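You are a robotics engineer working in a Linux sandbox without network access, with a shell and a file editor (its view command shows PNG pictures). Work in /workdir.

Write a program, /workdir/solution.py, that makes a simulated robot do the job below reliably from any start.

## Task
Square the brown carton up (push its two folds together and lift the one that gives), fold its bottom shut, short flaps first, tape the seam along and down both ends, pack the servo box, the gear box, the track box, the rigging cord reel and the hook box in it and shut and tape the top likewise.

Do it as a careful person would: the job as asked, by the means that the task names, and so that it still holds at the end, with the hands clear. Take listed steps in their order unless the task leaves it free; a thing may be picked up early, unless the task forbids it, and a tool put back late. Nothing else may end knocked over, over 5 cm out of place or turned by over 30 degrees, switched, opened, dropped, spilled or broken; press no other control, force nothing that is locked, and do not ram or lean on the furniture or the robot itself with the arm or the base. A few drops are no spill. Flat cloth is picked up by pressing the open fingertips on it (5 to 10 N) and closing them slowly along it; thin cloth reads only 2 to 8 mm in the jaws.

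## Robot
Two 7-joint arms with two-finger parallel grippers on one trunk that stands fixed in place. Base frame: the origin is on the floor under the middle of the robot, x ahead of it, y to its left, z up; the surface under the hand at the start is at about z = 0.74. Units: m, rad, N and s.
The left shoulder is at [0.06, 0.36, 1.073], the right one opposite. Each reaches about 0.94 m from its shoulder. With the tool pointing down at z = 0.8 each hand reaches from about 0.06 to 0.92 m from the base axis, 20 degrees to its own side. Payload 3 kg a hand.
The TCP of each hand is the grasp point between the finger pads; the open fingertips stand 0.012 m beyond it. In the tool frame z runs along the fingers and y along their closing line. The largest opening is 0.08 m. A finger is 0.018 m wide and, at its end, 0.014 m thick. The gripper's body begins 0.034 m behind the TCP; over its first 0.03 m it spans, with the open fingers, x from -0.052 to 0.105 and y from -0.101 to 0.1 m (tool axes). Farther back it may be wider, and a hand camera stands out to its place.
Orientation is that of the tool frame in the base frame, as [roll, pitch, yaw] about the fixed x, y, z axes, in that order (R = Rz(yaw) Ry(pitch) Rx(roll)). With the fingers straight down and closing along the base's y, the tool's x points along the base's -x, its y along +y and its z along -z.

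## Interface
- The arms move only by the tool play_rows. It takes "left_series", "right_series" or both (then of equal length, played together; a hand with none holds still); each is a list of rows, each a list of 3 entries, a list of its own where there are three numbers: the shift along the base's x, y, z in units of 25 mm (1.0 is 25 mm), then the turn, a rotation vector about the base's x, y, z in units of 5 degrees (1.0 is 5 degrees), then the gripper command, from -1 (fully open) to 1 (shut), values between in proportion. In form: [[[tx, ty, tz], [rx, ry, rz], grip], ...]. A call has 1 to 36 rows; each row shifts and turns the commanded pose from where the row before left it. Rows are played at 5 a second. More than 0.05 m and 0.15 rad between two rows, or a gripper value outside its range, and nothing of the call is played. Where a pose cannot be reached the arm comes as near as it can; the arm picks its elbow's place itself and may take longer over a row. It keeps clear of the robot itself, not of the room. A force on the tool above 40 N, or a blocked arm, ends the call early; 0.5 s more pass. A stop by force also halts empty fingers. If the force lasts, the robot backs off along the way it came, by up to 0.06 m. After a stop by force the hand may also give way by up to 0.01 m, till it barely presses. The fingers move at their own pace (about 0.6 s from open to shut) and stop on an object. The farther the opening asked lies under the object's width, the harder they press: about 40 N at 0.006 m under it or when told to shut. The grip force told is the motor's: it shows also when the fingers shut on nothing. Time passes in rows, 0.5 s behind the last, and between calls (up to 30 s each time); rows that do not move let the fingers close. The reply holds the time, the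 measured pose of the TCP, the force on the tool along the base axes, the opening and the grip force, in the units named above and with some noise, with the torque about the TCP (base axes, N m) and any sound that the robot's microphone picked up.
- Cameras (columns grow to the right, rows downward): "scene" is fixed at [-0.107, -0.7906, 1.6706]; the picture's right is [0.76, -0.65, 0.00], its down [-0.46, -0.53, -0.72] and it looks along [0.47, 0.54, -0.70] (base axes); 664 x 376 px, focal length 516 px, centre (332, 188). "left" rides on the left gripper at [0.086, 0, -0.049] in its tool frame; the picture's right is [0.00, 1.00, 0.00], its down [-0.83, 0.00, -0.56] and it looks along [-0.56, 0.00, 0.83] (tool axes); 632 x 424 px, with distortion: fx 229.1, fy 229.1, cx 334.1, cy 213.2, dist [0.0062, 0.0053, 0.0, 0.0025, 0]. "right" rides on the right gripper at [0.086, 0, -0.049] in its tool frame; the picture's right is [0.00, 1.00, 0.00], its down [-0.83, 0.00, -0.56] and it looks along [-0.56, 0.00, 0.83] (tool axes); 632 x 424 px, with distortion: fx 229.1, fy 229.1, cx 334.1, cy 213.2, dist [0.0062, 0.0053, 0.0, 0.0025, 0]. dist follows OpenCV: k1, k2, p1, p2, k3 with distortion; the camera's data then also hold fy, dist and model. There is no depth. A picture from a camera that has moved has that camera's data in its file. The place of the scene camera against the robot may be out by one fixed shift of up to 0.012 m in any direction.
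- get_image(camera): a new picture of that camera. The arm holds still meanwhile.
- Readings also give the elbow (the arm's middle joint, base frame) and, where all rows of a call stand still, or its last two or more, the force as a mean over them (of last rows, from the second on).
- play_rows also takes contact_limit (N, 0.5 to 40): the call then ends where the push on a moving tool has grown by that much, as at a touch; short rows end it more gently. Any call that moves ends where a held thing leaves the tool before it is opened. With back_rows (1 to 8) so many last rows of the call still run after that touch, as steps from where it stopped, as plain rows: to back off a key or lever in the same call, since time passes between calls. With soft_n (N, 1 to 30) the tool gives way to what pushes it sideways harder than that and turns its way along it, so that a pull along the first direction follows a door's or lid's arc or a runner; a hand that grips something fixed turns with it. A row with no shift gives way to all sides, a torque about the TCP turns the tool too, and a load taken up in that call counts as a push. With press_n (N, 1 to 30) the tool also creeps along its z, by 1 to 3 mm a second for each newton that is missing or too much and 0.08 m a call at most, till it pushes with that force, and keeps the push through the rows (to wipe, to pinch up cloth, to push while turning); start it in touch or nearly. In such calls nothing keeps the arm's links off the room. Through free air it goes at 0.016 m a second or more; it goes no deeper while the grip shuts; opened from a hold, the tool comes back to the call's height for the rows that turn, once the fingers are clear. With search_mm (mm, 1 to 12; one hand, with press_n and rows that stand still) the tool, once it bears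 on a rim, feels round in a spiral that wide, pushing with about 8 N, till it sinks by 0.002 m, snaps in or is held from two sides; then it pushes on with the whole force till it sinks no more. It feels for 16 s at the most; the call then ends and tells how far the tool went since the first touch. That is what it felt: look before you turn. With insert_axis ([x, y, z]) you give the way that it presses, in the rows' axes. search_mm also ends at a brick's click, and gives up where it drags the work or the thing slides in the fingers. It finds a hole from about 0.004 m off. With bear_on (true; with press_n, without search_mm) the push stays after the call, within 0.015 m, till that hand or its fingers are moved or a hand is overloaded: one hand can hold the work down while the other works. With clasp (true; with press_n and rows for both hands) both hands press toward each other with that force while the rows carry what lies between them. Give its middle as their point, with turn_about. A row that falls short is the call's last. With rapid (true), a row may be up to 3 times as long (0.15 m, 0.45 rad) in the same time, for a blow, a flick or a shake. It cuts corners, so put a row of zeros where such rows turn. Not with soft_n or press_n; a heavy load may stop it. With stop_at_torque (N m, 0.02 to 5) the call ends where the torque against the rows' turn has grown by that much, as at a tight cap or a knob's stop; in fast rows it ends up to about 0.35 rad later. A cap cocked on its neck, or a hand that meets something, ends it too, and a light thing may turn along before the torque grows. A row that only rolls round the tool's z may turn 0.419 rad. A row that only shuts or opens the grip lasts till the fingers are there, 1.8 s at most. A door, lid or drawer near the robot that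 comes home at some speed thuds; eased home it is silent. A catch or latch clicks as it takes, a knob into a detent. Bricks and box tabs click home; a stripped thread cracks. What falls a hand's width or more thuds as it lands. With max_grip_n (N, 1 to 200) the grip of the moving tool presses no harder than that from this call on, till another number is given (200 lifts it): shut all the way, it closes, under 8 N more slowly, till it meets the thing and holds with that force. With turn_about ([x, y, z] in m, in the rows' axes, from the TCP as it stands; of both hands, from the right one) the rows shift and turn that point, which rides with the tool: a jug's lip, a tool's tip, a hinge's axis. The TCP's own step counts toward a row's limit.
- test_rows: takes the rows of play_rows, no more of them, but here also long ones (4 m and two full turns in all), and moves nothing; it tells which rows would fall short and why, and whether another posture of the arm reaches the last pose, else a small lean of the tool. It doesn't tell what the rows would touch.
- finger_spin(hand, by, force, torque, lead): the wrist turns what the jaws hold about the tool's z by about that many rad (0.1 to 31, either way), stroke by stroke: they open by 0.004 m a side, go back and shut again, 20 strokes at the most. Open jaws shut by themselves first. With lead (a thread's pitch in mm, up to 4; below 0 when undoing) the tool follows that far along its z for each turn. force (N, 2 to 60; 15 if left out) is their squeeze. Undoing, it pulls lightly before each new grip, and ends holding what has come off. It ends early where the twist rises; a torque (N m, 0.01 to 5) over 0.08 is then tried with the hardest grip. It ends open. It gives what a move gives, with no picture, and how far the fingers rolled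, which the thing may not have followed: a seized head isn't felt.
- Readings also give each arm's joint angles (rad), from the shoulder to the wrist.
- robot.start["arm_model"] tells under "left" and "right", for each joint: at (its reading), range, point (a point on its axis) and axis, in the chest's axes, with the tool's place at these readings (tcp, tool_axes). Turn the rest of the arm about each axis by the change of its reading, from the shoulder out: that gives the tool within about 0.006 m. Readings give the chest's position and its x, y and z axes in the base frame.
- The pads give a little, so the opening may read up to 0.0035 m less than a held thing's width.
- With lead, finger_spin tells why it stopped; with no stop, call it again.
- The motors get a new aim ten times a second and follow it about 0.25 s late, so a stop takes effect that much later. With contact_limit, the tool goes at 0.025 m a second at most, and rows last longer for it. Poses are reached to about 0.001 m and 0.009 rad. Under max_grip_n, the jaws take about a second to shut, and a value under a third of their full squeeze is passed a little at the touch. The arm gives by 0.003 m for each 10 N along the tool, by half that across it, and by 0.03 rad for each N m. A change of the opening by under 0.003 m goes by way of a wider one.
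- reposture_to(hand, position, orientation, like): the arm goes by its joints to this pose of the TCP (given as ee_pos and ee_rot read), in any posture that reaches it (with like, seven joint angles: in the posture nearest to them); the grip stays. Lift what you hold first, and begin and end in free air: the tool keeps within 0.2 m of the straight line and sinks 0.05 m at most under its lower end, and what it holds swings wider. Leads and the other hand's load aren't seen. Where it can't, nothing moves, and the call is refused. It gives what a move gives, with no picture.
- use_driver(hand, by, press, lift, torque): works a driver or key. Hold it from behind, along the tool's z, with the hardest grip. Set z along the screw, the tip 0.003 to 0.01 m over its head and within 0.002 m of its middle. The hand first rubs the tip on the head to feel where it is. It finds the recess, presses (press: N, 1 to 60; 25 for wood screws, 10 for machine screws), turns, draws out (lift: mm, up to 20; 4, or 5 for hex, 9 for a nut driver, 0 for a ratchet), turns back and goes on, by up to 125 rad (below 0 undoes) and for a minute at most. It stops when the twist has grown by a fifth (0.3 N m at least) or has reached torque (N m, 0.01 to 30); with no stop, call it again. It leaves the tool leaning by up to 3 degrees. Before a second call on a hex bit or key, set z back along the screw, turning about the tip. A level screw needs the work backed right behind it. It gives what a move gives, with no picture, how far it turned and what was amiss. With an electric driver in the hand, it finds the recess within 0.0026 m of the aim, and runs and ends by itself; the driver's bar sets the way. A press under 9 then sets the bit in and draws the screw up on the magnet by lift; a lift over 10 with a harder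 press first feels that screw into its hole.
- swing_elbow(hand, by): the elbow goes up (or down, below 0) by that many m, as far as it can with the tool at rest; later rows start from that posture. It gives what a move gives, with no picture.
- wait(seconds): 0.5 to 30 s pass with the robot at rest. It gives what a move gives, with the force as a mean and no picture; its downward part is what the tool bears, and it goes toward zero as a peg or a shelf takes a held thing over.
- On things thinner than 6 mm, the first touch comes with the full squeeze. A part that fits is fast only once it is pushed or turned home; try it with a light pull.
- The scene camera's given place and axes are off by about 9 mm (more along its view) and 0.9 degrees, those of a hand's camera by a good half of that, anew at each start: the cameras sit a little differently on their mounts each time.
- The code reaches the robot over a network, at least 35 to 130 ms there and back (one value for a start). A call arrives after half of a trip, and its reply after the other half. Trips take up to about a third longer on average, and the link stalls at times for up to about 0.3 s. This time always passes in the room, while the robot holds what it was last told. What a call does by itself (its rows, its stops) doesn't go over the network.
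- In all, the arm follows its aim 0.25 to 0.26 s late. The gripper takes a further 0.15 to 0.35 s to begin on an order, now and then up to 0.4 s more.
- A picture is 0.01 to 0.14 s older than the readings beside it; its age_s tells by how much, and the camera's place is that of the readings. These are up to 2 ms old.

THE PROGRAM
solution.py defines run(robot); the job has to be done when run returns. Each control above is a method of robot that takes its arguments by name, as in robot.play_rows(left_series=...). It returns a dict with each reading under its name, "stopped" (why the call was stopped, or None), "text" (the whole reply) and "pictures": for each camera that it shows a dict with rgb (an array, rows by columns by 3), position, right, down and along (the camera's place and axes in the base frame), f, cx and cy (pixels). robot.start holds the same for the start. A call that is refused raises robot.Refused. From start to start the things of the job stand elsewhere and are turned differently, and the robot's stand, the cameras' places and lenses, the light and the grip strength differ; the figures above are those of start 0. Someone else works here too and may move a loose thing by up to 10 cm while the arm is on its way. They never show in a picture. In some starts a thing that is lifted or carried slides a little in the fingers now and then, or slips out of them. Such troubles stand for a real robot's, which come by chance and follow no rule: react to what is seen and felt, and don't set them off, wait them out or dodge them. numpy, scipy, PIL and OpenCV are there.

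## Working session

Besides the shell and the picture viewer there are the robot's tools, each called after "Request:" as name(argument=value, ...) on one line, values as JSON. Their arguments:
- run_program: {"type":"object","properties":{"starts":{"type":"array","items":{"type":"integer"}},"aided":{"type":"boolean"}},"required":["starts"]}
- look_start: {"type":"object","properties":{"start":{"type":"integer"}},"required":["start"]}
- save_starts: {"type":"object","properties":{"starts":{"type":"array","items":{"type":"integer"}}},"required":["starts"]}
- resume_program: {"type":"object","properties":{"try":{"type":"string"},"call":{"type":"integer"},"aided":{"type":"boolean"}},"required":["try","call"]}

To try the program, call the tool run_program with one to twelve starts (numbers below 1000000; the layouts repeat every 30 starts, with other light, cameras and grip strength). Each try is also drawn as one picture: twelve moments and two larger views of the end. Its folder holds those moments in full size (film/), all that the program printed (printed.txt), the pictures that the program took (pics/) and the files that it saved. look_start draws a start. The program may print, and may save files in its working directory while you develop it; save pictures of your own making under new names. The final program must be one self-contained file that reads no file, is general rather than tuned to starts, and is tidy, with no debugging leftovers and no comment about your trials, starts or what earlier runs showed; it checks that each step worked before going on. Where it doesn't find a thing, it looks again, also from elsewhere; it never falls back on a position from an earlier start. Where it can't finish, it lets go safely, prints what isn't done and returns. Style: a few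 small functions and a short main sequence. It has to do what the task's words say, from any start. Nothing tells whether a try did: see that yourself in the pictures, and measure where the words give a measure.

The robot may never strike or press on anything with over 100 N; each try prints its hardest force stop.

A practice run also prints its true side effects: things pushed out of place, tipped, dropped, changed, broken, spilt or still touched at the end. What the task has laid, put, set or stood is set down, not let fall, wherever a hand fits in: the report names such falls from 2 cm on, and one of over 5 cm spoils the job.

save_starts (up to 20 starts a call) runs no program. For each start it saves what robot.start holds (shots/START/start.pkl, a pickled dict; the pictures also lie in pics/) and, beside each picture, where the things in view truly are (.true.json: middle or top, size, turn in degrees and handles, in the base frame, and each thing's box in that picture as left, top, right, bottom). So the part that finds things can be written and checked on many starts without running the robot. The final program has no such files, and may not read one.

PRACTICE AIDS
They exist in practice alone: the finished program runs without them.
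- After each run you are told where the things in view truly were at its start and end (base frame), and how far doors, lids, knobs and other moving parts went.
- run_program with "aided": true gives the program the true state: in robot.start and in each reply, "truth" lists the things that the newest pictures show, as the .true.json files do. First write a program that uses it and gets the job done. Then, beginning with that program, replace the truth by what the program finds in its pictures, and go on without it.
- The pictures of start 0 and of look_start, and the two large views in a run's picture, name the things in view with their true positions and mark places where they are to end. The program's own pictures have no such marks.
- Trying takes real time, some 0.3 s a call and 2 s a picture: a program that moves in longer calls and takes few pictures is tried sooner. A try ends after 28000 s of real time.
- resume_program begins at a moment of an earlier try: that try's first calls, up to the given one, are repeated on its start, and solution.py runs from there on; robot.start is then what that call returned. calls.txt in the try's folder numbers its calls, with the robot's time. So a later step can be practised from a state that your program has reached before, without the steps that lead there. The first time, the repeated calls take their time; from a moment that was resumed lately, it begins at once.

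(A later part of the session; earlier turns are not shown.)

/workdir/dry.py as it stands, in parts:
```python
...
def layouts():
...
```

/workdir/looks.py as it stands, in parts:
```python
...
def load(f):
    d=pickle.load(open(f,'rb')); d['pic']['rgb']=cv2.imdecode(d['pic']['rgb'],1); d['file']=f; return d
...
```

```bash
cd /workdir; cat src/c_job.py
```

```text
# ---------------------------------------------------------------- erecting and turning the carton

def square_up(arms, carton):
    """Pushes the folds together, lifts the right one and bends the walls past square so that they rest square."""
    u = carton.along
    c = level(carton.middle, TABLE) - u * 0.003

    def lifter(along, up, lean=22, roll=12, yaw=0):
        """The right hand with the corner of one fingertip on the right fold."""
        R = rot(Z, -yaw) @ rot(u, roll) @ frame(-Z * cosd(lean) - u * sind(lean), -u)
        return c + u * along + Z * up - left_of(u) * 0.008 - R @ vec(-0.009, -0.025, TIP), R, jaws(0.05)

    def backer(along, up=0.0025, lean=0):
        """The left hand with the edge of its fingertips behind the left fold."""
        R = frame(-Z * cosd(lean) + u * sind(lean), u)
        return c + u * along + Z * up - R @ vec(-0.009, 0, TIP), R, jaws(0.04)

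    def opening(angle, depth):
        depth *= np.interp(angle, [8, 14, 20, 40], [1, 0.6, 0.38, 0.13])
        return backer(0.1 - depth - 0.14 * (1 - cosd(angle))), lifter(-0.244 + depth, 0.14 * sind(angle) - 0.001)

    def raising(angle):
        f, foot = np.interp(angle, [45, 84], [0, 1]), np.interp(angle, [45, 55], [-0.141, -0.21])
        return (backer(foot + 0.2 + max(-0.0015, 0.038 - 0.0685 * cosd(angle)), max(0.0025, 0.0685 * sind(angle) - 0.048)),
                lifter(foot - 0.14 * cosd(angle) - 0.0025 + 0.002 * f, 0.14 * sind(angle) - 0.001 - 0.003 * f,
                       22 - 22 * f, 12 + 3 * f, 45 * f))

    def leaning(angle, press):
        """The other fingertip bears on the upper wall, so that the lower one holds on the table."""
        return lifter(-0.2105 - 0.14 * cosd(angle) + 0.009 * cosd(angle) / sind(angle),
                      0.14 * sind(angle) - 0.001 - press, 0, 10, 45)

    beside = backer(0.111, 0.0035, 20), lifter(-0.248, 0.004)
    arms.pairs([[shifted(p, Z * up) for p in beside] for up in (0.12, 0.06)])
    arms.pairs([beside], step=0.005, contact_limit=10)
    arms.move([backer(0.103, 0.0035, 20), backer(0.101)], step=0.003)
    depth = 0.011
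    for _ in range(4):
        arms.pairs([opening(2, depth)], step=0.003, still=2)
        dbg(arms, 'pushed %.4f' % depth)
        if arms.clamping() > 27:
            break
        depth += min(29 - arms.clamping(), 12) / 2000
    require(arms.clamping() > 22, 'the folds are not between the fingers')
    arms.pairs([opening(a, depth) for a in (3, 4, 5, 6, 8, 10, 12, 14, 17, 20, 24)], step=0.02, still=2)
    dbg(arms, '24')
    require(2 < arms.clamping() < 17, 'the fold did not lift')
    arms.pairs([opening(a, depth) for a in (28, 32, 36, 40, 45)], step=0.02, still=2)
    arms.pairs([raising(a) for a in (*range(46, 56), *range(58, 89, 2))], step=0.02, still=2)
    dbg(arms, '88')
    arms.move(right=[leaning(88, 0.003)], turn=0.03, still=2)
    arms.move([arms.by('left', u * 0.01), arms.by('left', u * 0.03 + Z * 0.04), arms.by('left', u * 0.15 + Z * 0.2)],
              [leaning(92, 0.003), leaning(96, 0.003)], step=0.02)
    arms.move(right=[leaning(a, 0.003) for a in range(99, 136, 3)], step=0.02, still=10)
    dbg(arms, 'over')
    arms.move(right=[leaning(a, 0.001) for a in range(135, 89, -3)], step=0.02, still=2)
    arms.move(right=[arms.by('right', Z * 0.004 - u * 0.006), arms.by('right', Z * 0.03 - u * 0.03)], step=0.005)


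def on_wall(middle, inward, reach, line, tilt, camera):
    """Pose with both fingertips on a wall; line rolls the hand about inward, camera is 1 above and -1 below."""
    below = rot(inward * np.sign(inward[1]), line) @ -Z
    z = inward * cosd(tilt) + below * sind(tilt)
    tips = middle - inward * (reach + 0.009 * abs(sind(tilt)))
    return tips - z * TIP, frame(z, -camera * below), jaws(0.052)


def carry(arms, poses, steps):
    """Clamps the carton between both hands, takes it through poses(share of the way, gap) and lets go."""
    arms.pairs([[shifted(p, Z * 0.1) for p in poses(0, 0.022)]])
    arms.pairs([poses(0, 0.022), poses(0, 0.006)], step=0.005, contact_limit=10)
    for gap in np.arange(0, -0.009, -0.001):
        arms.pairs([poses(0, gap)], step=0.003, still=2)
        if arms.clamping() > 6:
            break
    dbg(arms, 'clamp %.4f' % gap)
    require(arms.clamping() > 6, 'the carton is not between the hands')
    arms.pairs([poses(f, gap) for f in np.linspace(0, 1, steps)[1:-1]], step=0.02)
    dbg(arms, 'carried')
    arms.pairs([poses(1, gap)], step=0.003, still=2)
    arms.pairs([poses(1, 0.022)], step=0.01)


def upturn(arms, carton, spot):
    """Rolls the lying carton onto its top flaps, with its length along y."""
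    c, u = carton

    def poses(f, gap, roll_ahead=0):
        roll, lift = np.interp(f, [0.05, 0.95], [0, 90]), np.interp(f, [0, 0.05, 0.95, 1], [0, 0.012, 0.012, 0])
        axis = heading(np.interp(roll, [0, 90], [bearing(u), 90]))
        middle = level(c + (spot - c) * roll / 90, TABLE + 0.0735 * cosd(roll) + 0.116 * sind(roll) + lift)
        middle += rot(axis, roll) @ (Z * 0.04 + left_of(axis) * 0.012)
        return (on_wall(middle, -axis, 0.103 + gap, roll - 27 + roll_ahead, 22 + 13 * f, -1),
                on_wall(middle, axis, 0.103 + gap, roll - 27, 50 - 15 * f, 1))

    arms.pairs([[shifted(p, Z * 0.15) for p in poses(0, 0.03, 45)]])
    carry(arms, poses, 21)


def turn_over(arms, carton, spot):
    """Rolls the carton from its top flaps onto its taped bottom, with its length along x."""
    c, u = carton

    def poses(f, gap):
        roll = np.interp(f, [0.15, 0.9], [0, 180])
        height = np.interp(f, [0, 0.15, 0.75, 0.9, 0.975, 1], [UPTURNED, 0.911, 0.911, 0.88, UPRIGHT + 0.01, UPRIGHT + 0.002])
        middle = level(c + (spot - c) * min(f / 0.15, 1), height)
        axis = heading(90 + np.interp(f, [0, 0.15, 0.75, 0.95], [bearing(u), -10, -10, 0]))
        tilt = np.interp(roll, [0, 90, 135, 180], [55, 0, -10, -36])
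        return [on_wall(middle, inward, 0.0715 + gap, roll, tilt, -1) for inward in (-axis, axis)]

    arms.set_elbow('left', 0.7)
    carry(arms, poses, 41)


def slide(arms, carton, goal):
    """Pinches a standing long flap and slides the carton to the goal."""

    def pinch(f):
        along = heading(np.interp(f, [0, 1], [bearing(carton.along), bearing(goal.along)]))
        p = carton.middle + level(goal.middle - carton.middle) * f - left_of(along) * 0.0715
        return p + Z * 0.095, frame(-Z, -along)

    p, R = pinch(0)
    arms.move(right=[(p + Z * 0.05, R, jaws(0.05))])
    arms.move(right=[(p,)], step=0.005, contact_limit=6)
    arms.squeeze('right', 1)
    dbg(arms, 'pinch %.4f' % arms.opening('right'))
    try:
        require(arms.opening('right') > 0.0012, 'the flap is not in the fingers')
        arms.move(right=[pinch(f) for f in np.linspace(0.1, 1, 10)], step=0.015, turn=0.07, still=2)
    finally:
        arms.squeeze('right', jaws(0.04))


# ---------------------------------------------------------------- folding

def on_flap(hinge, inward, angle, reach, tilt, opening, gap=0.0):
    """Pose with the fingertips on the outside of a flap folded in by angle, reach from its hinge."""
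    z = inward * cosd(tilt) - Z * sind(tilt)
    normal = inward * cosd(angle) - Z * sind(angle)
    tips = hinge + reach * (inward * sind(angle) + Z * cosd(angle))
    tips -= normal * (0.003 + gap + 0.009 * abs(sind(angle - tilt)))
    return tips - z * TIP, frame(z, Z * inward[1]), jaws(opening)


def fold_pair(arms, poses, slow, furthest, gap, seconds):
    """Both hands fold two opposite flaps together and hold them there to set the creases."""
    arms.pairs([[shifted(p, Z * 0.09) for p in poses(0, 0.04)]])
    arms.pairs([poses(0, 0.025), poses(0, 0.005)], step=0.005, contact_limit=8)
    arms.pairs([poses(a, 0) for a in range(0, slow[0], 5)], step=0.008)
    for angle in slow:
        arms.pairs([poses(angle, 0)])
        for _ in range(8):
            if max(np.linalg.norm(arms.force(h)) for h in HANDS) > 21:
                arms.wait(0.5)
    arms.pairs([poses(a, 0) for a in range(slow[-1], furthest, 5)], step=0.008)
    arms.pairs([poses(furthest, gap)], step=0.003, still=2)
    dbg(arms, 'folded', True)
    arms.wait(seconds)
    arms.pairs([poses(a, 0) for a in range(furthest, 19, -10)] + [poses(0, 0.02)], step=0.015)


def fold_short_flaps(arms, carton):
    c, u = carton

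    def poses(angle, gap):
        reach = np.interp(angle, [0, 60, 90, 135], [0.035, 0.03, 0.027, 0.022])
        tilt = np.interp(angle, [100, 135], [30, 46])
        return [on_flap(c + out * HALF_LENGTH + Z * 0.0425, -out, angle, reach, tilt, 0.06, gap) for out in (u, -u)]

    fold_pair(arms, poses, [10], 135, -0.0075, 20)


def fold_long_flaps(arms, carton):
    """They wedge on the edges of the short flaps at first, and get past them only slowly."""
    c, side = carton.middle, left_of(carton.along)

    def poses(angle, gap):
        reach = np.interp(angle, [0, 40, 90], [0.055, 0.05, 0.035])
        return [on_flap(c + out * HALF_WIDTH + Z * 0.046, -out, angle, reach, tilt, 0.076, gap)
                for out, tilt in ((side, 65), (-side, 38))]

    fold_pair(arms, poses, range(12, 39, 2), 90, -0.002, 4)


# ---------------------------------------------------------------- taping

def gun_pose(roller, ahead, lean):
    """Tool pose that puts the roller there, with the handle leaning ahead by lean."""
    R = frame(np.cross(ahead, Z), Z * cosd(lean) + ahead * sind(lean))
    return roller - R @ ROLLER, R


def roller_place(arms):
    p, R = arms.pose('right')
    return p + R @ ROLLER


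def holds_gun(arms):
    return 0.018 < arms.opening('right') < 0.027


def take_gun(arms, gun):
    """Returns the pose in which the hand took it."""
    c, u = gun
    grasp = c - u * 0.05 - left_of(u) * 0.016 - Z * 0.002, frame(-Z, -u)
    arms.move(right=[(*shifted(grasp, Z * 0.06), jaws(0.06))])
    arms.move(right=[grasp], step=0.005, contact_limit=8)
    arms.squeeze('right', 1)
    dbg(arms, 'gun %.4f %.0fN' % (arms.opening('right'), arms.now['right_finger_force']))
    return grasp


def return_gun(arms, grasp):
    if holds_gun(arms):
        here = arms.aim['right'][0]
        arms.move(right=[(level(here, max(here[2], grasp[0][2] + 0.22)),), shifted(grasp, Z * 0.22), shifted(grasp, Z * 0.02)])
        arms.move(right=[shifted(grasp, Z * 0.001)], step=0.004, still=2)
        dbg(arms, 'gun down')
    arms.squeeze('right', jaws(0.05))


def bear_on_wall(arms, inward, give):
    """Presses the roller on a wall; the wrist's torque tells its force more finely than the force reading does."""
    lever = np.cross(roller_place(arms) - arms.pose('right')[0], -inward)
    free, force, touches = arms.torque('right'), 0, 0
    for _ in range(8):
        arms.move(right=[arms.by('right', inward * (4.6 - force) * give)], step=0.003, still=1)
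        force = (arms.torque('right') - free) @ lever / (lever @ lever)
        touches += force > 3
        dbg_tape(arms, 'bear %.1f' % force)
        if force > 4 or touches == 3:
            return
    raise Trouble('the roller found no wall')


def tape_seam(arms, carton):
    """One strip up the far end, along the seam and down the near end, while the left hand holds the carton."""
    c, u = carton
    top, ahead, side = c + Z * HALF_HEIGHT, -u, left_of(u)
    dbg_frame(top, ahead, side)

    def gun(along, up, lean):
        return gun_pose(top + ahead * along + Z * up, ahead, lean)

    def roll_on_top(along, lean):
        goal = level(top + ahead * along, roller_place(arms)[2])
        arms.move(right=[gun_pose(goal, ahead, lean)], step=0.005, press_n=8, insert_axis=[0, 0, -1])
        dbg_tape(arms, 'top')

    def astride(up):
        return top + ahead * 0.07 + Z * (up + TIP), frame(-Z, ahead), jaws(0.056)

    def sideways(up):
        return shifted(on_flap(top + u * 0.035 + side * HALF_WIDTH - Z * 0.003, -side, 90, 0.022, 70, 0.06), Z * up)

    aside = gun_pose(top - side * 0.22 + Z * 0.1, ahead, 50)
    arms.move([astride(0.1), astride(0.05)], [aside, gun_pose(top - side * 0.2 + u * 0.07 + Z * 0.07, ahead, 10)])
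    arms.move([astride(-0.005)], step=0.005, still=2)
    dbg(arms, 'astride', True)
    arms.move(right=[gun(-0.13, 0.05, 5), gun(-0.128, -0.049, 5), gun(-0.12, -0.049, 5)], step=0.025, still=2)
    bear_on_wall(arms, ahead, 0.0014)
    arms.move(right=[arms.by('right', Z * 0.046)], step=0.005)
    dbg_tape(arms, 'far')
    arms.move(right=[gun(-0.117, 0, 5), gun(-0.113, 0.014, 8), gun(-0.102, 0.02, 10), gun(-0.095, 0.016, 10)], step=0.006)
    arms.move(right=[()], still=9, press_n=8, insert_axis=[0, 0, -1])
    roll_on_top(-0.07, 10)
    arms.move([astride(0.02)], step=0.01)
    arms.move([shifted(astride(0.03), side * 0.2), shifted(sideways(0.08), side * 0.15)])
    roll_on_top(0.085, 20)
    arms.move([sideways(0.05), sideways(0.01)])
    arms.move([sideways(-0.005)], step=0.004, still=2)
    dbg(arms, 'sideways', True)
    roll_on_top(0.097, 20)
    arms.move(right=[arms.by('right', Z * 0.005)], step=0.004, still=1)
    arms.aim['right'] = arms.pose('right')
    arms.move(right=[gun(0.112, 0.014, 25), gun(0.125, 0.006, 54), gun(0.12, -0.007, 54)], step=0.006, turn=0.1, still=2)
    dbg_tape(arms, 'corner')
    bear_on_wall(arms, u, 0.0008)
    arms.move(right=[arms.by('right', -Z * 0.04)], step=0.004)
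    dbg_tape(arms, 'near')
    p, R = arms.aim['right']
    arms.heard = ''
    for lean in (47, 44, 41, 38, 35):
        arms.move(right=[gun_pose(p + R @ ROLLER, ahead, lean)], step=0.005)
        if 'snap' in arms.heard:
            break
    dbg_tape(arms, 'lean %d' % lean)
    arms.move(right=[arms.by('right', ahead * 0.02)], step=0.004)
    arms.move(right=[gun(0.14, 0.06, 25)], step=0.02)
    arms.move([sideways(0.03)], step=0.01)
    arms.move([shifted(sideways(0.15), side * 0.15)], [aside])
    dbg_tape(arms, 'away')


# ---------------------------------------------------------------- packing

def pack(arms, good, size, slot):
    c, u = good
    grasp = level(c, BOARD + size[2] - 0.005)
    arms.move([(grasp + Z * 0.04, frame(-Z, u), jaws(size[1] + 0.026))])
    arms.move([(grasp,)], step=0.005, contact_limit=6)
    arms.squeeze('left', 1)
    dbg(arms, 'good %.4f' % arms.opening('left'))
    arms.move([(level(c, slot[2] + 0.075),), (slot + Z * 0.075, frame(-Z, Y))], step=0.03)
    arms.move([(slot,)], step=0.005, contact_limit=6)
    arms.squeeze('left', jaws(size[1] + 0.008))
    arms.move([(slot + Z * 0.08,)])
```

```bash
cd /workdir; cat src/b_truth.py src/dbg.py src/d_main.py; cat mk.sh p.sh; cat dry.py dryjob.py
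```

```text
class Eyes:
    def __init__(self,arms): self.arms=arms; self.n=0
    def shoot(self,hand,target,height,yaw=0,lean=15):
        toward=level(SHOULDER[hand]-target); far=np.linalg.norm(toward)
        R=rot(Z,yaw)@rot(Y,lean)@DOWN
        cam=target+Z*height-heading(yaw)*height*sind(27-lean)+unit(toward)*.7*max(0,far-.62)
        p=self.arms.aim[hand][0]; q=cam-R@CAMERA
        self.arms.one(hand,[(level(p,max(p[2],min(q[2],1.06))),None,-1),(q,R)],still=1)
        r=self.arms.robot.get_image(camera=hand); self.T=truth(r); dbg_things(self.arms,self.T); return r['pictures'][hand]
    def save(self,kind,hand,prior,pose,pic):
        self.n+=1
        pickle.dump(dict(kind=kind,hand=hand,prior=prior and tuple(prior),true=pose and tuple(pose),T=self.T,tool=self.arms.pose(hand),pic={k:(cv2.imencode('.png',v)[1] if k=='rgb' else v) for k,v in pic.items()}),open('look%02d.pkl'%self.n,'wb'))
    def calibrate(self,hand,target):
        for yaw,lean,h in((-60,10,.3),(0,30,.3),(60,10,.3),(0,0,.36)):
            self.save('calib',hand,None,None,self.shoot(hand,target,h,yaw,lean))
    def locate(self,hand,kind,prior):
        c,u=prior
        target,h={'leaflet':(c-X*.07,.44),'flat':(c-u*.07,.34),'tube':(c+Z*.146,.25),'gun':(c,.28)}.get(kind,(c+Z*.116,.21) if kind in('open','half') else (c+Z*.05,.25) if kind in('roof','shut') else (c,.25))
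        pic=self.shoot(hand,target,h)
        try: pose=Thing(*true_pose(self.T,kind,prior))
        except KeyError:
            if kind!='leaflet': raise Trouble('no '+kind)
            self.shoot(hand,target+X*.1-Y*.05,h); pose=Thing(*true_pose(self.T,kind,prior))
        self.save(kind,hand,prior,pose,pic)
        log('LOOK',kind,pose[0],round(bearing(pose[1])),'moved',(pose[0]-c)[:2],flaps(self.T) if kind in('tube','half','roof','shut') else '')
        return pose


import pickle
np.set_printoptions(precision=4, suppress=True, linewidth=160)
_log=open('log.txt','w'); _trace=open('trace.pkl','wb'); _S=dict(seen={},heard=0)
def log(*a): print(*a,file=_log,flush=True)
def truth(r): return {t['name'].replace('brown carton ',''): t for t in r.get('truth', [])}
def flaps(T): return ' '.join('%s=%.0f'%(n[0]+n.split()[1][0].upper(),t['now']) for n,t in sorted(T.items()) if 'now' in t and abs(t['now'])>3 and abs(t['now']-90)>1.5)
def dbg_things(arms,T):
    for n,t in T.items():
        if 'now' in t or 'centre' not in t: continue
        c=vec(*t['centre']); near=min(np.linalg.norm(arms.pose(h)[0]-c) for h in HANDS)<(.24 if n=='brown carton' else .09)
        old=_S['seen'].get(n); _S['seen'][n]=c,near
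        if old and np.linalg.norm(c-old[0])>.008 and not near and not old[1]: log('  MOVED t=%.0f'%arms.now['time'],n,old[0],c)
def dbg_move(arms,joints=False):
    pickle.dump({k:v for k,v in arms.now.items() if k not in('pictures',)},_trace); _trace.flush()
    dbg_things(arms,truth(arms.now))
    if arms.now['left_elbow'][1]>.4: log('  ELBOW t=%.0f'%arms.now['time'],arms.now['left_elbow'])
    if joints: log('  posture t=%.0f'%arms.now['time'],*(np.round(arms.now[h+'_joint angles'][:3],2) for h in HANDS))
    extra=[l[:200] for l in arms.now['text'].split('\n') if not l.startswith(('time','left_','right_','chest','left joints','right joints','stops so','heard: rip'))]
    if extra or arms.now['stopped']: log('  TXT t=%.0f'%arms.now['time'],extra)
def dbg(arms,tag,show=False):
    T=truth(arms.now); c=T.get('brown carton',{})
    log('[%s] t=%.0f'%(tag,arms.now['time']),c.get('centre',''),c.get('yaw',''),c.get('tilt',''),flaps(T) if show else T.get('right wall',{}).get('now',''),'L',arms.force('left').round(0),'R',arms.force('right').round(0))
def dbg_frame(top,ahead,side): _S['top'],_S['F']=top,np.column_stack([ahead,side,Z])
def dbg_tape(arms,tag):
    F=_S['F']; h=arms.heard[_S['heard']:] if _S['heard']<=len(arms.heard) else arms.heard; _S['heard']=len(arms.heard)
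    log('   ',tag,((roller_place(arms)-_S['top'])@F*1000).round(1),'F',(arms.force('right')@F+Z*4.2).round(0),'T %.2f'%(arms.torque('right')@F[:,1]),arms.opening('right'),h.replace('heard:',''))
def true_pose(T,kind,prior):
    c0,u0=prior; c0=c0.copy()
    if kind in('flat','tube','open','half','roof','shut'):
        t=T['brown carton']; u=heading(t['yaw']); c=vec(*t['centre'])
        if kind=='tube' and 'back wall' in T: c=vec(*T['back wall']['centre'])*.7+c*.3
        if kind not in('flat','tube'):
            if 'inside' in T: c=vec(*T['inside']['top'])
            else: c=min((c+s*np.cross(Z,u)*.0715 for s in(1,-1)),key=lambda q:np.linalg.norm((q-c0)[:2]))
    else:
        t=T[{'gun':'red tape gun'}.get(kind,kind)]; u=heading(t['yaw']); c=vec(*t['centre'])
        if 'reel' in kind: u=u0
        if kind=='leaflet': u=u*np.sign(u[1]); c=c-np.cross(u,Z)*.0965
    c[2]=c0[2]
    return c,u*np.sign(u@u0)
GOODS = {'servo box': ((0.062, 0.044, 0.026), (0, -0.031)),
         'gear box': ((0.056, 0.05, 0.024), (0, 0.033)),
         'track box': ((0.084, 0.036, 0.028), (-0.05, 0)),
         'rigging cord reel': ((0.044, 0.044, 0.028), (0.048, 0.037)),
         'hook box': ((0.07, 0.034, 0.03), (0.05, -0.026))}


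def ends(arms, eyes, carton):
    c,u=carton
    for s in (1,-1):
        R=rot(Y,-8)@DOWN if s<0 else rot(Y,55)@DOWN
        arms.move(right=[(c+u*s*.2+Z*.25-R@CAMERA,R)])
        r=arms.robot.get_image(camera='right'); eyes.T=truth(r); eyes.save('end','right',carton,carton,r['pictures']['right'])
        break


def shut(arms, eyes, carton, spot, gun):
    carton = eyes.locate('right', 'open', carton)
    arms.park()
    fold_short_flaps(arms, carton)
    arms.park()
    carton = eyes.locate('right', 'half', carton)
    goal = Thing(level(spot, carton[0][2]), heading(25))
    slide(arms, carton, goal)
    carton = eyes.locate('right', 'half', goal)
    arms.park()
    fold_long_flaps(arms, carton)
    arms.park()
    eyes.locate('right', 'roof', carton)
    gun = eyes.locate('right', 'gun', gun)
    grasp = take_gun(arms, gun)
    arms.move(right=[shifted(grasp, Z * 0.03)], step=0.01)
    arms.move(right=[shifted(grasp, Z * 0.22)], step=0.03)
    carton = eyes.locate('left', 'roof', carton)
    tape_seam(arms, carton)
    return_gun(arms, grasp)
    arms.park()
    return eyes.locate('right', 'shut', carton)


def job(arms, eyes, stage=0):
    arms.park()
    if stage < 1:
        eyes.calibrate('left', vec(0.5, 0.1, TABLE))
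        arms.park('left')
        eyes.calibrate('right', vec(0.5, -0.3, TABLE))
    leaflet = eyes.locate('right', 'leaflet', (vec(0.72, -0.2, TABLE), Y))
    foot = leaflet[0]
    spot = vec(np.clip(0.485, foot[0] - 0.255, foot[0] - 0.17), foot[1] + 0.06, TABLE)
    gun = vec(foot[0] - 0.19, foot[1] - 0.29, BOARD + 0.029), X
    if stage < 1:
        carton = eyes.locate('right', 'flat', (foot + vec(-0.19, 0.085, 0), Y))
        arms.park()
        square_up(arms, carton)
        arms.park()
        carton = eyes.locate('right', 'tube', (carton[0] - carton[1] * 0.12, carton[1]))
        arms.park()
        upturn(arms, carton, spot - Y * 0.015)
        arms.park()
    if stage < 2:
        carton = shut(arms, eyes, (level(spot - Y * 0.015, UPTURNED), Y), spot, gun)
        arms.park()
        turn_over(arms, carton, spot - Y * 0.01)
        arms.park()
    carton = level(spot - Y * 0.01, UPRIGHT), X
    if stage < 3:
        for name, (size, (along, across)) in GOODS.items():
            carton = eyes.locate('left', 'open', carton)
            good = eyes.locate('left', name, (vec(foot[0] - 0.21, foot[1] + 0.315, BOARD), Y))
            c, u = carton
            pack(arms, good, size, c + u * along + left_of(u) * across + Z * 0.088)
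        carton = eyes.locate('left', 'open', carton)
        arms.park()
    if stage < 4:
        carton = eyes.locate('right', 'open', carton)
        slide(arms, carton, Thing(spot - Y * 0.015, Y))
    shut(arms, eyes, (level(spot - Y * 0.015, UPRIGHT), Y), spot, gun)
    arms.park()


def run(robot):
    arms = Arms(robot)
    try:
        job(arms, Eyes(arms), STAGE)
    except Trouble as trouble:
        log('TROUBLE', trouble)
        dbg(arms, 'end', True)
#!/bin/bash
# mk.sh eyes stage
cd /workdir/src; (cat a_core.py dbg.py ${1:-b_truth.py} c_job.py d_main.py; echo "STAGE=${2:-0}") > /workdir/solution.py
#!/bin/bash
# p.sh [run-prefix] [sed]
r=${1:-$(ls /workdir/runs | tail -1 | cut -c1-3)}
for d in /workdir/runs/$r*; do echo "== $d $(tail -1 $d/calls.txt)"; cat $(find $d -name log.txt) | sed -E "$2"; done; date
"""Kinematic dry run of the job on known layouts: joint margins, reach, elbow and clearances."""
import sys,inspect,pickle,glob,numpy as np
from multiprocessing import Pool
import ik,lay,looks
from scipy.spatial.transform import Rotation as Rot
def layouts():
    out={}
    for s in range(30):
        T=lay.things(s)
        for f in sorted(glob.glob('/workdir/runs/*_start*/look*.pkl')):
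            if int(f.split('_start')[1].split('/')[0].split('_')[0])%30==s:
                d=pickle.load(open(f,'rb'))
                for k,v in d['T'].items():
                    if k=='leaflet' or k=='red tape gun' and v['centre'][2]<.78 or d['kind'] in('leaflet','flat'): T.setdefault(k,v)
        if 'leaflet' not in T: c=T['blue bench towel']['centre'] if 'blue bench towel' in T else None; T['leaflet']=c and dict(centre=[c[0]+.305,c[1]-.565,.873])
        G={12:([.602,-.557,.775],6),20:([.602,-.56,.775],0),9:([.46,-.55,.775],0),24:([.47,-.47,.775],10)}
        if s in G: T.setdefault('red tape gun',dict(centre=G[s][0],yaw=G[s][1]))
        if s in(12,20): T['leaflet']=dict(centre=[.9,-.275,.873])
        if 'red tape gun' in T and T['leaflet']: out[s]=T
    return out
def handpts(op):
    P=[]
    for s in(-1,1):
        for x in(-.009,.009):
            P+=[(x,s*op/2,.012),(x,s*(op/2+.014),.012),(x,s*(op/2+.022),-.02)]
    nf=len(P)
    for z in(-.036,-.07,-.105):
        for y in np.linspace(-.1,.1,9):
            w=.05 if abs(y)<.03 else .03 if abs(y)<.09 else .022
            P+=[(-w,y,z),(min(w,.032),y,z)]
    for x,z in((.068,-.036),(.105,-.045),(.105,-.075)):
        P+=[(x,-.022,z),(x,.022,z)]
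    for z in(-.14,-.18):
        P+=[(.046*np.cos(a),.046*np.sin(a),z) for a in np.arange(8)*np.pi/4]
    return np.array(P),nf
def boxd(P,c,yaw,half):
    a=np.radians(yaw); d=P-c; q=np.abs(np.c_[d[:,0]*np.cos(a)+d[:,1]*np.sin(a),-d[:,0]*np.sin(a)+d[:,1]*np.cos(a),d[:,2]])-half
def cyld(P,c,r,top):
    q=np.c_[np.linalg.norm(P[:,:2]-c[:2],axis=1)-r,P[:,2]-top]
GO=['servo box','gear box','track box','rigging cord reel','hook box']
class Fake:
    def __init__(s,T):
        s.T=T; s.A={'left':ik.L,'right':ik.Rr}; s.q={h:a.at.copy() for h,a in s.A.items()}; s.op={h:.08 for h in s.A}
        s.pose={h:a.fk(a.at)[:2] for h,a in s.A.items()}; s.worst={}; s.goods=True; s.phase=''; s.t=0; s.start=s.reply(); s.rows=[]
    def reply(s):
        r=dict(text='',stopped=None,time=s.t)
        for h in s.A:
            r.update({h+'_ee_pos':s.pose[h][0],h+'_ee_rot':Rot.from_matrix(s.pose[h][1]).as_euler('xyz'),h+'_opening':s.op[h],h+'_force':np.zeros(3),h+'_wrist_torque':np.zeros(3),h+'_finger_force':0,h+'_joint angles':s.q[h],h+'_mean force':np.array([0,30. if h=='left' else -30.,0])*(s.t<99)+np.array([0,7.5 if h=='left' else -7.5,0])})
        return r
    def label(s):
        st=[f.function for f in inspect.stack(0)]
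        st=[f for f in st if f not in('label','note','check','play_rows','reposture_to','move','one','pairs','squeeze','job','run','shut','go','<module>','mapstar','worker','_bootstrap','_launch','__init__','_Popen','start','_repopulate_pool_static','_repopulate_pool','Pool','<listcomp>','<lambda>','attempt','play','locate','_job','set_elbow')]
        return s.phase+' '+st[-1]+(' park' if 'park' in st[:-1] else '')
    def note(s,lab,k,v):
        w=s.worst.setdefault(lab,{}); w[k]=min(w.get(k,9),v)
    def follow(s,h,k=.003):
        A=s.A[h]; q=s.q[h]; p,R=s.pose[h]
        for it in range(4):
            p1,R1,Ax,P=A.fk(q); e=np.r_[p-p1,.3*Rot.from_matrix(R@R1.T).as_rotvec()]
            if it and np.linalg.norm(e)<3e-4: break
            J=np.vstack([np.cross(Ax,p1-P).T,.3*Ax.T]); Ji=J.T@np.linalg.inv(J@J.T+2e-4*np.eye(6))
            dq=Ji@e+(np.eye(7)-Ji@J)@(2*k*(A.at-q))*(it==0); q=q+dq/max(1,np.abs(dq).max()/.3); q[3]=max(q[3],.55)
        s.q[h]=q; return np.linalg.norm(e),P
    def check(s,lab,h,e,J):
        T=s.T; A=s.A[h]; q=s.q[h]; p,R=s.pose[h]; H=h[0].upper()
        s.note(lab,H+'lim',np.minimum(q-A.lo,A.hi-q)[[0,1,2,4,5,6]].min()); s.note(lab,H+'q4',q[3]-100*max(e-.003,0))
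        pts,nf=handpts(s.op[h]); P=p+pts@R.T; W=J[4:7]
        if h=='left': s.note(lab,'wall',.54+(T['leaflet']['centre'][1]+.275)-J[3][1]-.12)
        s.note(lab,H+'table',min(P[nf:,2].min(),W[:,2].min()-.06)-.746)
        if h=='left' and s.goods and 'pack' not in lab:
            s.note(lab,'goods',min(boxd(P,np.array(T[n]['centre']),T[n]['yaw'],np.array(T[n]['size'])/2).min() for n in GO if n in T))
        if h=='right' and not any(k in lab for k in('gun','tape')):
            g=T['red tape gun']; a=np.radians(g['yaw']); u=np.array([np.cos(a),np.sin(a),0]); u*=np.sign(u[0]); v=np.cross(ik.Z,u); c=np.array(g['centre'])
            d=lambda P:min(cyld(P,c+.041*u+.009*v,.058,.804).min(),cyld(P,c+.14*u-.045*v,.013,.804).min(),boxd(P,c-.085*u-.016*v,g['yaw'],np.array([.07,.012,.016])).min())
            s.note(lab,'gun',min(d(P),d(W)-.06))
        lf=np.array(T['leaflet']['centre']); foot=np.array([lf[0]-.0965,lf[1],.74]); up=ik.unit([.153,0,.265]); n=np.cross(ik.Y,up)
        d=lambda P:boxd(np.c_[(P-foot)@up,(P-foot)[:,1],(P-foot)@n],np.array([.153,0,0]),0,np.array([.153,.21,.002])).min()
        s.note(lab,H+'leaf',min(d(P),d(W)-.06))
        s.rows.append((lab,h,p,q.copy(),J[3]))
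        return np.vstack([P,W])
    def play_rows(s,left_series=None,right_series=None,**o):
        lab=s.label(); ser={h:x for h,x in(('left',left_series),('right',right_series)) if x}
        for i in range(len(next(iter(ser.values())))):
            if i and all(not np.any(x[i][0]) and np.abs(x[i][1]).max()<1e-6 for x in ser.values()): s.t+=.2; continue
            PP={}
            for h,x in ser.items():
                t,r,g=x[i]; p,R=s.pose[h]
                s.pose[h]=p+np.array(t)*.025,Rot.from_rotvec(np.radians(np.array(r)*5)).as_matrix()@R; s.op[h]=(1-g)*.04
                PP[h]=s.check(lab,h,*s.follow(h))
            for h in s.A:
                if h not in PP: PP[h]=s.pose[h][0]+handpts(s.op[h])[0]@s.pose[h][1].T
            s.note(lab,'hands',np.linalg.norm(PP['left'][:,None]-PP['right'][None],axis=2).min()); s.t+=.2
        s.t+=.5
        return s.reply()
    def reposture_to(s,hand,position,orientation,like):
        s.pose[hand]=np.array(position),Rot.from_euler('xyz',orientation).as_matrix(); s.q[hand]=np.array(like,float)
        for _ in range(8): s.follow(hand,0)
        return s.reply()
    def wait(s,seconds): s.t+=seconds; return s.reply()
def go(item):
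    n,T=item; G={}
    src=''.join(open('/workdir/src/'+f).read() for f in('a_core.py','c_job.py'))+open('/workdir/dryjob.py').read()
    G.update(dbg=lambda *a:0,log=lambda *a:0,dbg_move=lambda *a:0); exec(src,G)
    F=Fake(T); G['job'](G['Arms'](F),F,T); return n,F.worst,F.rows
LIM=dict(lim=.15,q4=.9,wall=.03,table=.02,goods=.015,gun=.02,leaf=.03,hands=.04)
if __name__=='__main__':
    Ls=layouts(); pick=[int(a) for a in sys.argv[1:]] or [0,9,12,20,14,17,22,24,26,28]
    res=Pool(2).map(go,[(n,Ls[n]) for n in pick]); pickle.dump(res,open('v/dry.pkl','wb'))
    for lab in res[0][1]:
        o=''
        for k in res[0][1][lab]:
            v,n=min((w[lab][k],n) for n,w,_ in res if k in w.get(lab,{}))
            if v<LIM[k.lstrip('LR')]: o+=' %s %.3f(#%d)'%(k,v,n)
        if o: print('%-28s'%lab,o)
_exec=exec
require=lambda *a:0
dbg_tape=dbg_frame=dbg_things=lambda *a:0
def bear_on_wall(arms,inward,give): arms.move(right=[arms.by('right',inward*.008)])
holds_gun=lambda a:True
exec(open('/workdir/src/b_truth.py').read()); exec(open('/workdir/src/d_main.py').read()); _job=job
truth=lambda r:{}; flaps=lambda T:''
Eyes.save=lambda *a:0
def job(arms,F,T):
    F.get_image=lambda camera:dict(pictures={camera:None})
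    k=T['back wall']; C=vec(*k['pivot'][:2],TABLE); u=unit(vec(*k['centre'][:2],TABLE)-C)
    def tp(_,kind,prior):
        if kind=='leaflet': return level(vec(*T['leaflet']['centre'])-X*.0965,TABLE),Y
        if kind=='flat': return C+u*.24,u
        if kind=='gun': g=T['red tape gun']; return vec(*g['centre']),heading(g['yaw'])
        if kind in GOODS: F.goods=False; F.phase='T'; return level(T[kind]['centre'],BOARD),Y
        return prior
    globals()['true_pose']=tp
    _job(arms,Eyes(arms))
```

```bash
cd /workdir; sed -i "s/        return s.phase+' '+st\[-1\]/        st=st or ['misc']\n        return s.phase+' '+st[-1]/" dry.py; time python3 dry.py
```

```text
 park                         gun 0.015(#12)
 square_up                    goods 0.015(#24) gun 0.008(#26)
 upturn                       Llim 0.126(#22) gun 0.015(#14)
 misc                         gun -0.012(#12)
 tape_seam                    hands 0.004(#28)
 turn_over                    goods 0.010(#17) gun 0.011(#28)
T pack                        Lq4 -13.317(#20)
T shoot                       Lq4 -17.780(#20)
T park                        gun 0.015(#12)
T misc                        gun -0.012(#17)
T tape_seam                   Rleaf 0.029(#9) hands 0.004(#22)
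real	1m28.707s
user	2m27.821s
sys	0m0.735s
```

```bash
cd /workdir; cat dshow.py; python3 - <<'E'
import pickle,numpy as np
np.set_printoptions(precision=3,suppress=True,linewidth=160)
res=pickle.load(open('v/dry.pkl','rb'))
for n,w,rows in res:
    print(n,{k:round(v,2) for k,v in w['T pack'].items() if k in('Lq4','Llim','wall')},{k:round(v,2) for k,v in w['T shoot'].items() if k in('Lq4','Llim','wall')})
import dry
T=dry.layouts()[20]
for k in dry.GO: print(k,T.get(k,{}).get('centre'))
E
```

```text
import pickle,sys,numpy as np
np.set_printoptions(precision=2,suppress=True,linewidth=200)
n,h,key,every=int(sys.argv[1]),sys.argv[2],sys.argv[3],int(sys.argv[4])
for m,w,rows in pickle.load(open('v/dry.pkl','rb')):
    if m==n:
        for r in [r for r in rows if r[1]==h and key in r[0]][::every]: print(r[0],r[2],r[3],r[4])
0 {'Llim': np.float64(0.58), 'Lq4': np.float64(1.55), 'wall': np.float64(0.17)} {'Llim': np.float64(1.14), 'Lq4': np.float64(1.43), 'wall': np.float64(0.18)}
9 {'Llim': np.float64(0.73), 'Lq4': np.float64(1.03), 'wall': np.float64(0.1)} {'Llim': np.float64(0.83), 'Lq4': np.float64(0.82), 'wall': np.float64(0.08)}
12 {'Llim': np.float64(0.39), 'Lq4': np.float64(-12.58), 'wall': np.float64(0.08)} {'Llim': np.float64(0.45), 'Lq4': np.float64(-17.78), 'wall': np.float64(0.08)}
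20 {'Llim': np.float64(0.39), 'Lq4': np.float64(-13.32), 'wall': np.float64(0.08)} {'Llim': np.float64(0.45), 'Lq4': np.float64(-17.78), 'wall': np.float64(0.08)}
14 {'Llim': np.float64(0.68), 'Lq4': np.float64(0.93), 'wall': np.float64(0.09)} {'Llim': np.float64(0.74), 'Lq4': np.float64(0.64), 'wall': np.float64(0.08)}
17 {'Llim': np.float64(0.8), 'Lq4': np.float64(1.5), 'wall': np.float64(0.17)} {'Llim': np.float64(1.1), 'Lq4': np.float64(1.38), 'wall': np.float64(0.18)}
22 {'Llim': np.float64(0.75), 'Lq4': np.float64(1.06), 'wall': np.float64(0.13)} {'Llim': np.float64(0.86), 'Lq4': np.float64(0.87), 'wall': np.float64(0.13)}
24 {'Llim': np.float64(0.64), 'Lq4': np.float64(1.55), 'wall': np.float64(0.18)} {'Llim': np.float64(1.14), 'Lq4': np.float64(1.43), 'wall': np.float64(0.18)}
26 {'Llim': np.float64(0.64), 'Lq4': np.float64(1.72), 'wall': np.float64(0.22)} {'Llim': np.float64(1.23), 'Lq4': np.float64(1.56), 'wall': np.float64(0.23)}
28 {'Llim': np.float64(0.59), 'Lq4': np.float64(1.69), 'wall': np.float64(0.21)} {'Llim': np.float64(1.22), 'Lq4': np.float64(1.52), 'wall': np.float64(0.22)}
servo box [0.602, 0.088, 0.759]
gear box [0.607, -0.012, 0.758]
track box [0.513, 0.075, 0.76]
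rigging cord reel [0.518, -0.026, 0.76]
hook box [0.692, 0.028, 0.761]
```

```bash
cd /workdir; python3 dshow.py 20 left "T shoot" 3 | head -40; python3 dshow.py 20 left "T pack" 8 | head -30
```

```text
T shoot [ 0.55 -0.26  0.98] [ 0.67  1.01  0.52  0.81 -0.44  1.41 -0.53] [0.27 0.14 1.18]
T shoot [ 0.55 -0.25  1.04] [ 0.73  1.02  0.49  0.6  -0.41  1.6  -0.45] [0.26 0.13 1.18]
T shoot [ 0.54 -0.22  1.04] [ 0.65  0.88  0.48  0.84 -0.32  1.56 -0.06] [0.27 0.15 1.22]
T shoot [ 0.53 -0.19  1.04] [ 0.59  0.78  0.45  1.02 -0.21  1.54  0.31] [0.27 0.18 1.25]
T shoot [ 0.52 -0.17  1.04] [ 0.54  0.67  0.41  1.19 -0.1   1.49  0.65] [0.26 0.2  1.27]
T shoot [ 0.51 -0.15  1.04] [ 0.51  0.6   0.39  1.31 -0.02  1.45  0.86] [0.25 0.21 1.29]
T shoot [ 0.55 -0.07  0.99] [ 0.39  0.54  0.35  1.51 -0.01  1.32  0.71] [0.26 0.25 1.3 ]
T shoot [0.6  0.01 0.94] [ 0.29  0.55  0.3   1.62 -0.02  1.22  0.57] [0.28 0.27 1.3 ]
T shoot [ 0.55 -0.19  1.01] [ 0.51  0.72  0.5   1.24 -0.34  1.27 -0.56] [0.27 0.2  1.26]
T shoot [ 0.54 -0.18  1.04] [ 0.54  0.7   0.47  1.17 -0.29  1.38 -0.33] [0.26 0.19 1.27]
T shoot [ 0.53 -0.17  1.04] [ 0.56  0.68  0.41  1.17 -0.21  1.44  0.03] [0.26 0.19 1.27]
T shoot [ 0.52 -0.16  1.04] [ 0.57  0.65  0.37  1.21 -0.11  1.47  0.38] [0.26 0.2  1.28]
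T shoot [ 0.51 -0.15  1.04] [ 0.57  0.61  0.33  1.28 -0.01  1.46  0.73] [0.25 0.21 1.29]
T shoot [ 0.53 -0.12  1.03] [0.53 0.56 0.3  1.39 0.03 1.4  0.79] [0.25 0.22 1.3 ]
T shoot [ 0.57 -0.04  0.98] [0.41 0.53 0.26 1.56 0.03 1.28 0.64] [0.26 0.25 1.31]
T shoot [0.61 0.04 0.93] [0.32 0.56 0.21 1.63 0.02 1.19 0.5 ] [0.28 0.27 1.3 ]
T shoot [ 0.5  -0.23  1.04] [ 0.59  0.68  0.51  1.23 -0.32  1.31 -0.49] [0.25 0.19 1.27]
T shoot [ 0.5  -0.21  1.04] [ 0.6   0.67  0.45  1.21 -0.25  1.39 -0.15] [0.25 0.19 1.27]
T shoot [ 0.5  -0.19  1.04] [ 0.61  0.66  0.39  1.21 -0.16  1.44  0.18] [0.25 0.19 1.28]
T shoot [ 0.51 -0.17  1.04] [ 0.59  0.63  0.35  1.24 -0.07  1.46  0.51] [0.25 0.2  1.28]
T shoot [ 0.51 -0.15  1.04] [0.58 0.58 0.3  1.31 0.03 1.45 0.84] [0.25 0.21 1.29]
T shoot [ 0.54 -0.09  1.01] [0.5  0.54 0.27 1.46 0.04 1.36 0.74] [0.25 0.23 1.3 ]
T shoot [ 0.58 -0.01  0.96] [0.39 0.53 0.23 1.59 0.03 1.25 0.59] [0.26 0.25 1.3 ]
T shoot [ 0.6  -0.19  0.98] [ 0.55  0.86  0.42  1.04 -0.33  1.3  -0.64] [0.29 0.18 1.22]
T shoot [ 0.59 -0.18  1.04] [ 0.59  0.83  0.4   0.92 -0.29  1.45 -0.53] [0.28 0.18 1.23]
T shoot [ 0.57 -0.17  1.04] [ 0.6   0.78  0.36  0.99 -0.22  1.49 -0.15] [0.27 0.18 1.24]
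T shoot [ 0.55 -0.17  1.04] [ 0.6   0.72  0.32  1.09 -0.13  1.51  0.23] [0.26 0.19 1.26]
T shoot [ 0.53 -0.16  1.04] [ 0.6   0.64  0.29  1.21 -0.02  1.48  0.59] [0.25 0.2  1.28]
T shoot [ 0.51 -0.15  1.04] [0.6  0.58 0.27 1.31 0.05 1.45 0.83] [0.25 0.21 1.29]
T shoot [ 0.55 -0.07  0.99] [0.49 0.53 0.23 1.51 0.05 1.32 0.68] [0.25 0.24 1.31]
T shoot [0.6  0.01 0.94] [0.38 0.54 0.18 1.62 0.05 1.22 0.53] [0.27 0.26 1.3 ]
T shoot [ 0.6  -0.25  1.01] [ 0.84  1.26  0.04  0.55 -0.04  1.69 -0.72] [0.27 0.12 1.12]
T shoot [ 0.58 -0.23  1.04] [ 0.84  1.19  0.01  0.55 -0.    1.77 -0.46] [0.27 0.12 1.14]
T shoot [ 0.56 -0.21  1.04] [ 0.84  0.99 -0.01  0.58  0.05  1.68 -0.08] [0.27 0.13 1.18]
T shoot [ 0.54 -0.18  1.04] [ 0.84  0.76 -0.04  0.98  0.12  1.56  0.27] [0.25 0.16 1.24]
T shoot [ 0.52 -0.16  1.04] [ 0.85  0.61 -0.07  1.23  0.2   1.49  0.62] [0.23 0.18 1.28]
T shoot [0.56 0.17 1.11] [ 0.02 -0.04  0.34  2.01  0.02  1.2   0.35] [0.12 0.33 1.39]
T shoot [0.54 0.06 1.08] [0.12 0.12 0.43 1.89 0.01 1.23 0.55] [0.17 0.31 1.38]
T shoot [ 0.53 -0.04  1.05] [ 0.25  0.33  0.49  1.7  -0.04  1.28  0.74] [0.22 0.28 1.35]
T shoot [ 0.51 -0.14  1.02] [ 0.42  0.6   0.5   1.4  -0.08  1.37  0.89] [0.26 0.23 1.29]
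T pack [0.61 0.04 0.92] [ 0.13  0.59  0.43  1.66 -0.14  1.16  0.46] [0.29 0.29 1.29]
T pack [0.6  0.08 0.84] [ 0.    0.63  0.51  1.9  -0.43  0.8  -0.42] [0.3  0.32 1.29]
T pack [0.6  0.09 0.78] [-0.04  0.71  0.5   1.95 -0.57  0.62 -0.73] [0.32 0.33 1.26]
T pack [0.6  0.09 0.85] [-0.09  0.59  0.57  1.99 -0.48  0.7  -0.79] [0.3  0.34 1.3 ]
T pack [ 0.58 -0.03  0.95] [ 0.05  0.53  0.67  1.77 -0.39  0.97 -0.69] [0.27 0.3  1.31]
T pack [ 0.55 -0.26  0.95] [ 0.63  1.03  0.56  0.87 -0.49  1.34 -0.51] [0.28 0.14 1.17]
T pack [ 0.55 -0.26  0.91] [ 0.63  1.06  0.53  0.92 -0.48  1.26 -0.5 ] [0.29 0.14 1.17]
T pack [ 0.55 -0.26  0.88] [ 0.64  1.1   0.5   0.94 -0.48  1.2  -0.5 ] [0.29 0.14 1.15]
T pack [0.61 0.01 0.87] [ 0.24  0.66  0.36  1.68 -0.24  0.99 -0.09] [0.3  0.27 1.28]
T pack [ 0.61 -0.01  0.8 ] [ 0.21  0.79  0.43  1.73 -0.46  0.72 -0.69] [0.32 0.27 1.24]
T pack [ 0.61 -0.01  0.77] [ 0.23  0.85  0.4   1.71 -0.48  0.68 -0.69] [0.33 0.26 1.22]
T pack [ 0.6  -0.04  0.95] [ 0.18  0.55  0.53  1.69 -0.33  0.99 -0.74] [0.28 0.28 1.3 ]
T pack [ 0.55 -0.19  0.94] [ 0.49  0.79  0.51  1.32 -0.39  1.13 -0.53] [0.28 0.19 1.24]
T pack [ 0.55 -0.19  0.9 ] [ 0.51  0.84  0.48  1.34 -0.4   1.06 -0.53] [0.29 0.19 1.23]
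T pack [ 0.55 -0.19  0.96] [ 0.51  0.77  0.49  1.31 -0.37  1.15 -0.55] [0.28 0.19 1.25]
T pack [0.55 0.06 0.85] [ 0.22  0.46  0.33  2.07 -0.22  0.74 -0.35] [0.26 0.29 1.32]
T pack [0.51 0.07 0.79] [ 0.17  0.51  0.36  2.24 -0.4   0.45 -0.73] [0.27 0.3  1.31]
T pack [0.51 0.07 0.82] [ 0.13  0.44  0.4   2.26 -0.35  0.5  -0.76] [0.26 0.3  1.33]
T pack [ 0.51 -0.01  0.95] [ 0.14  0.28  0.56  2.08 -0.2   0.83 -0.75] [0.21 0.29 1.36]
T pack [ 0.5  -0.23  0.95] [ 0.56  0.76  0.51  1.35 -0.38  1.13 -0.45] [0.27 0.18 1.25]
T pack [ 0.5  -0.23  0.91] [ 0.58  0.8   0.48  1.38 -0.39  1.06 -0.44] [0.27 0.18 1.24]
T pack [ 0.5  -0.23  0.88] [ 0.59  0.85  0.46  1.39 -0.4   1.   -0.44] [0.28 0.17 1.23]
T pack [0.56 0.01 0.87] [ 0.33  0.55  0.3   1.84 -0.16  0.91 -0.08] [0.27 0.26 1.3 ]
T pack [ 0.52 -0.03  0.8 ] [ 0.31  0.62  0.38  2.01 -0.4   0.59 -0.6 ] [0.29 0.26 1.28]
T pack [ 0.52 -0.03  0.77] [ 0.34  0.69  0.35  1.98 -0.44  0.54 -0.58] [0.3  0.25 1.27]
T pack [ 0.53 -0.05  0.95] [ 0.25  0.4   0.51  1.91 -0.25  0.89 -0.69] [0.23 0.27 1.34]
T pack [ 0.6  -0.19  0.94] [ 0.54  0.9   0.43  1.1  -0.36  1.21 -0.63] [0.3  0.18 1.21]
T pack [ 0.6  -0.19  0.9 ] [ 0.54  0.94  0.41  1.13 -0.36  1.14 -0.62] [0.3  0.18 1.2 ]
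T pack [ 0.6  -0.19  0.96] [ 0.55  0.88  0.41  1.08 -0.34  1.24 -0.64] [0.29 0.18 1.22]
T pack [0.66 0.03 0.85] [ 0.28  0.76  0.27  1.53 -0.23  0.98 -0.43] [0.32 0.26 1.25]
```

```bash
cd /workdir; python3 - <<'E'
s=open('src/d_main.py').read()
s=s.replace("(0.084, 0.036, 0.028), (-0.05, 0))","(0.084, 0.036, 0.028), (0.05, 0))").replace("(0.048, 0.037))","(-0.048, 0.037))").replace("(0.05, -0.026))","(-0.05, -0.026))")
i=s.index('def ends'); j=s.index('def shut')
s=s[:i]+s[j:]
open('src/d_main.py','w').write(s)
E
python3 dry.py 20 12; ./mk.sh; python3 -c "import ast;ast.parse(open('/workdir/solution.py').read())"
```

```text
 park                         gun 0.015(#12)
 square_up                    gun 0.012(#20)
 misc                         gun -0.012(#12)
 tape_seam                    hands 0.004(#20)
 turn_over                    goods 0.011(#20)
T pack                        Lq4 0.734(#12)
T shoot                       Lq4 -9.845(#12)
T park                        gun 0.015(#12)
T misc                        gun -0.012(#12)
T tape_seam                   hands 0.004(#20)
```

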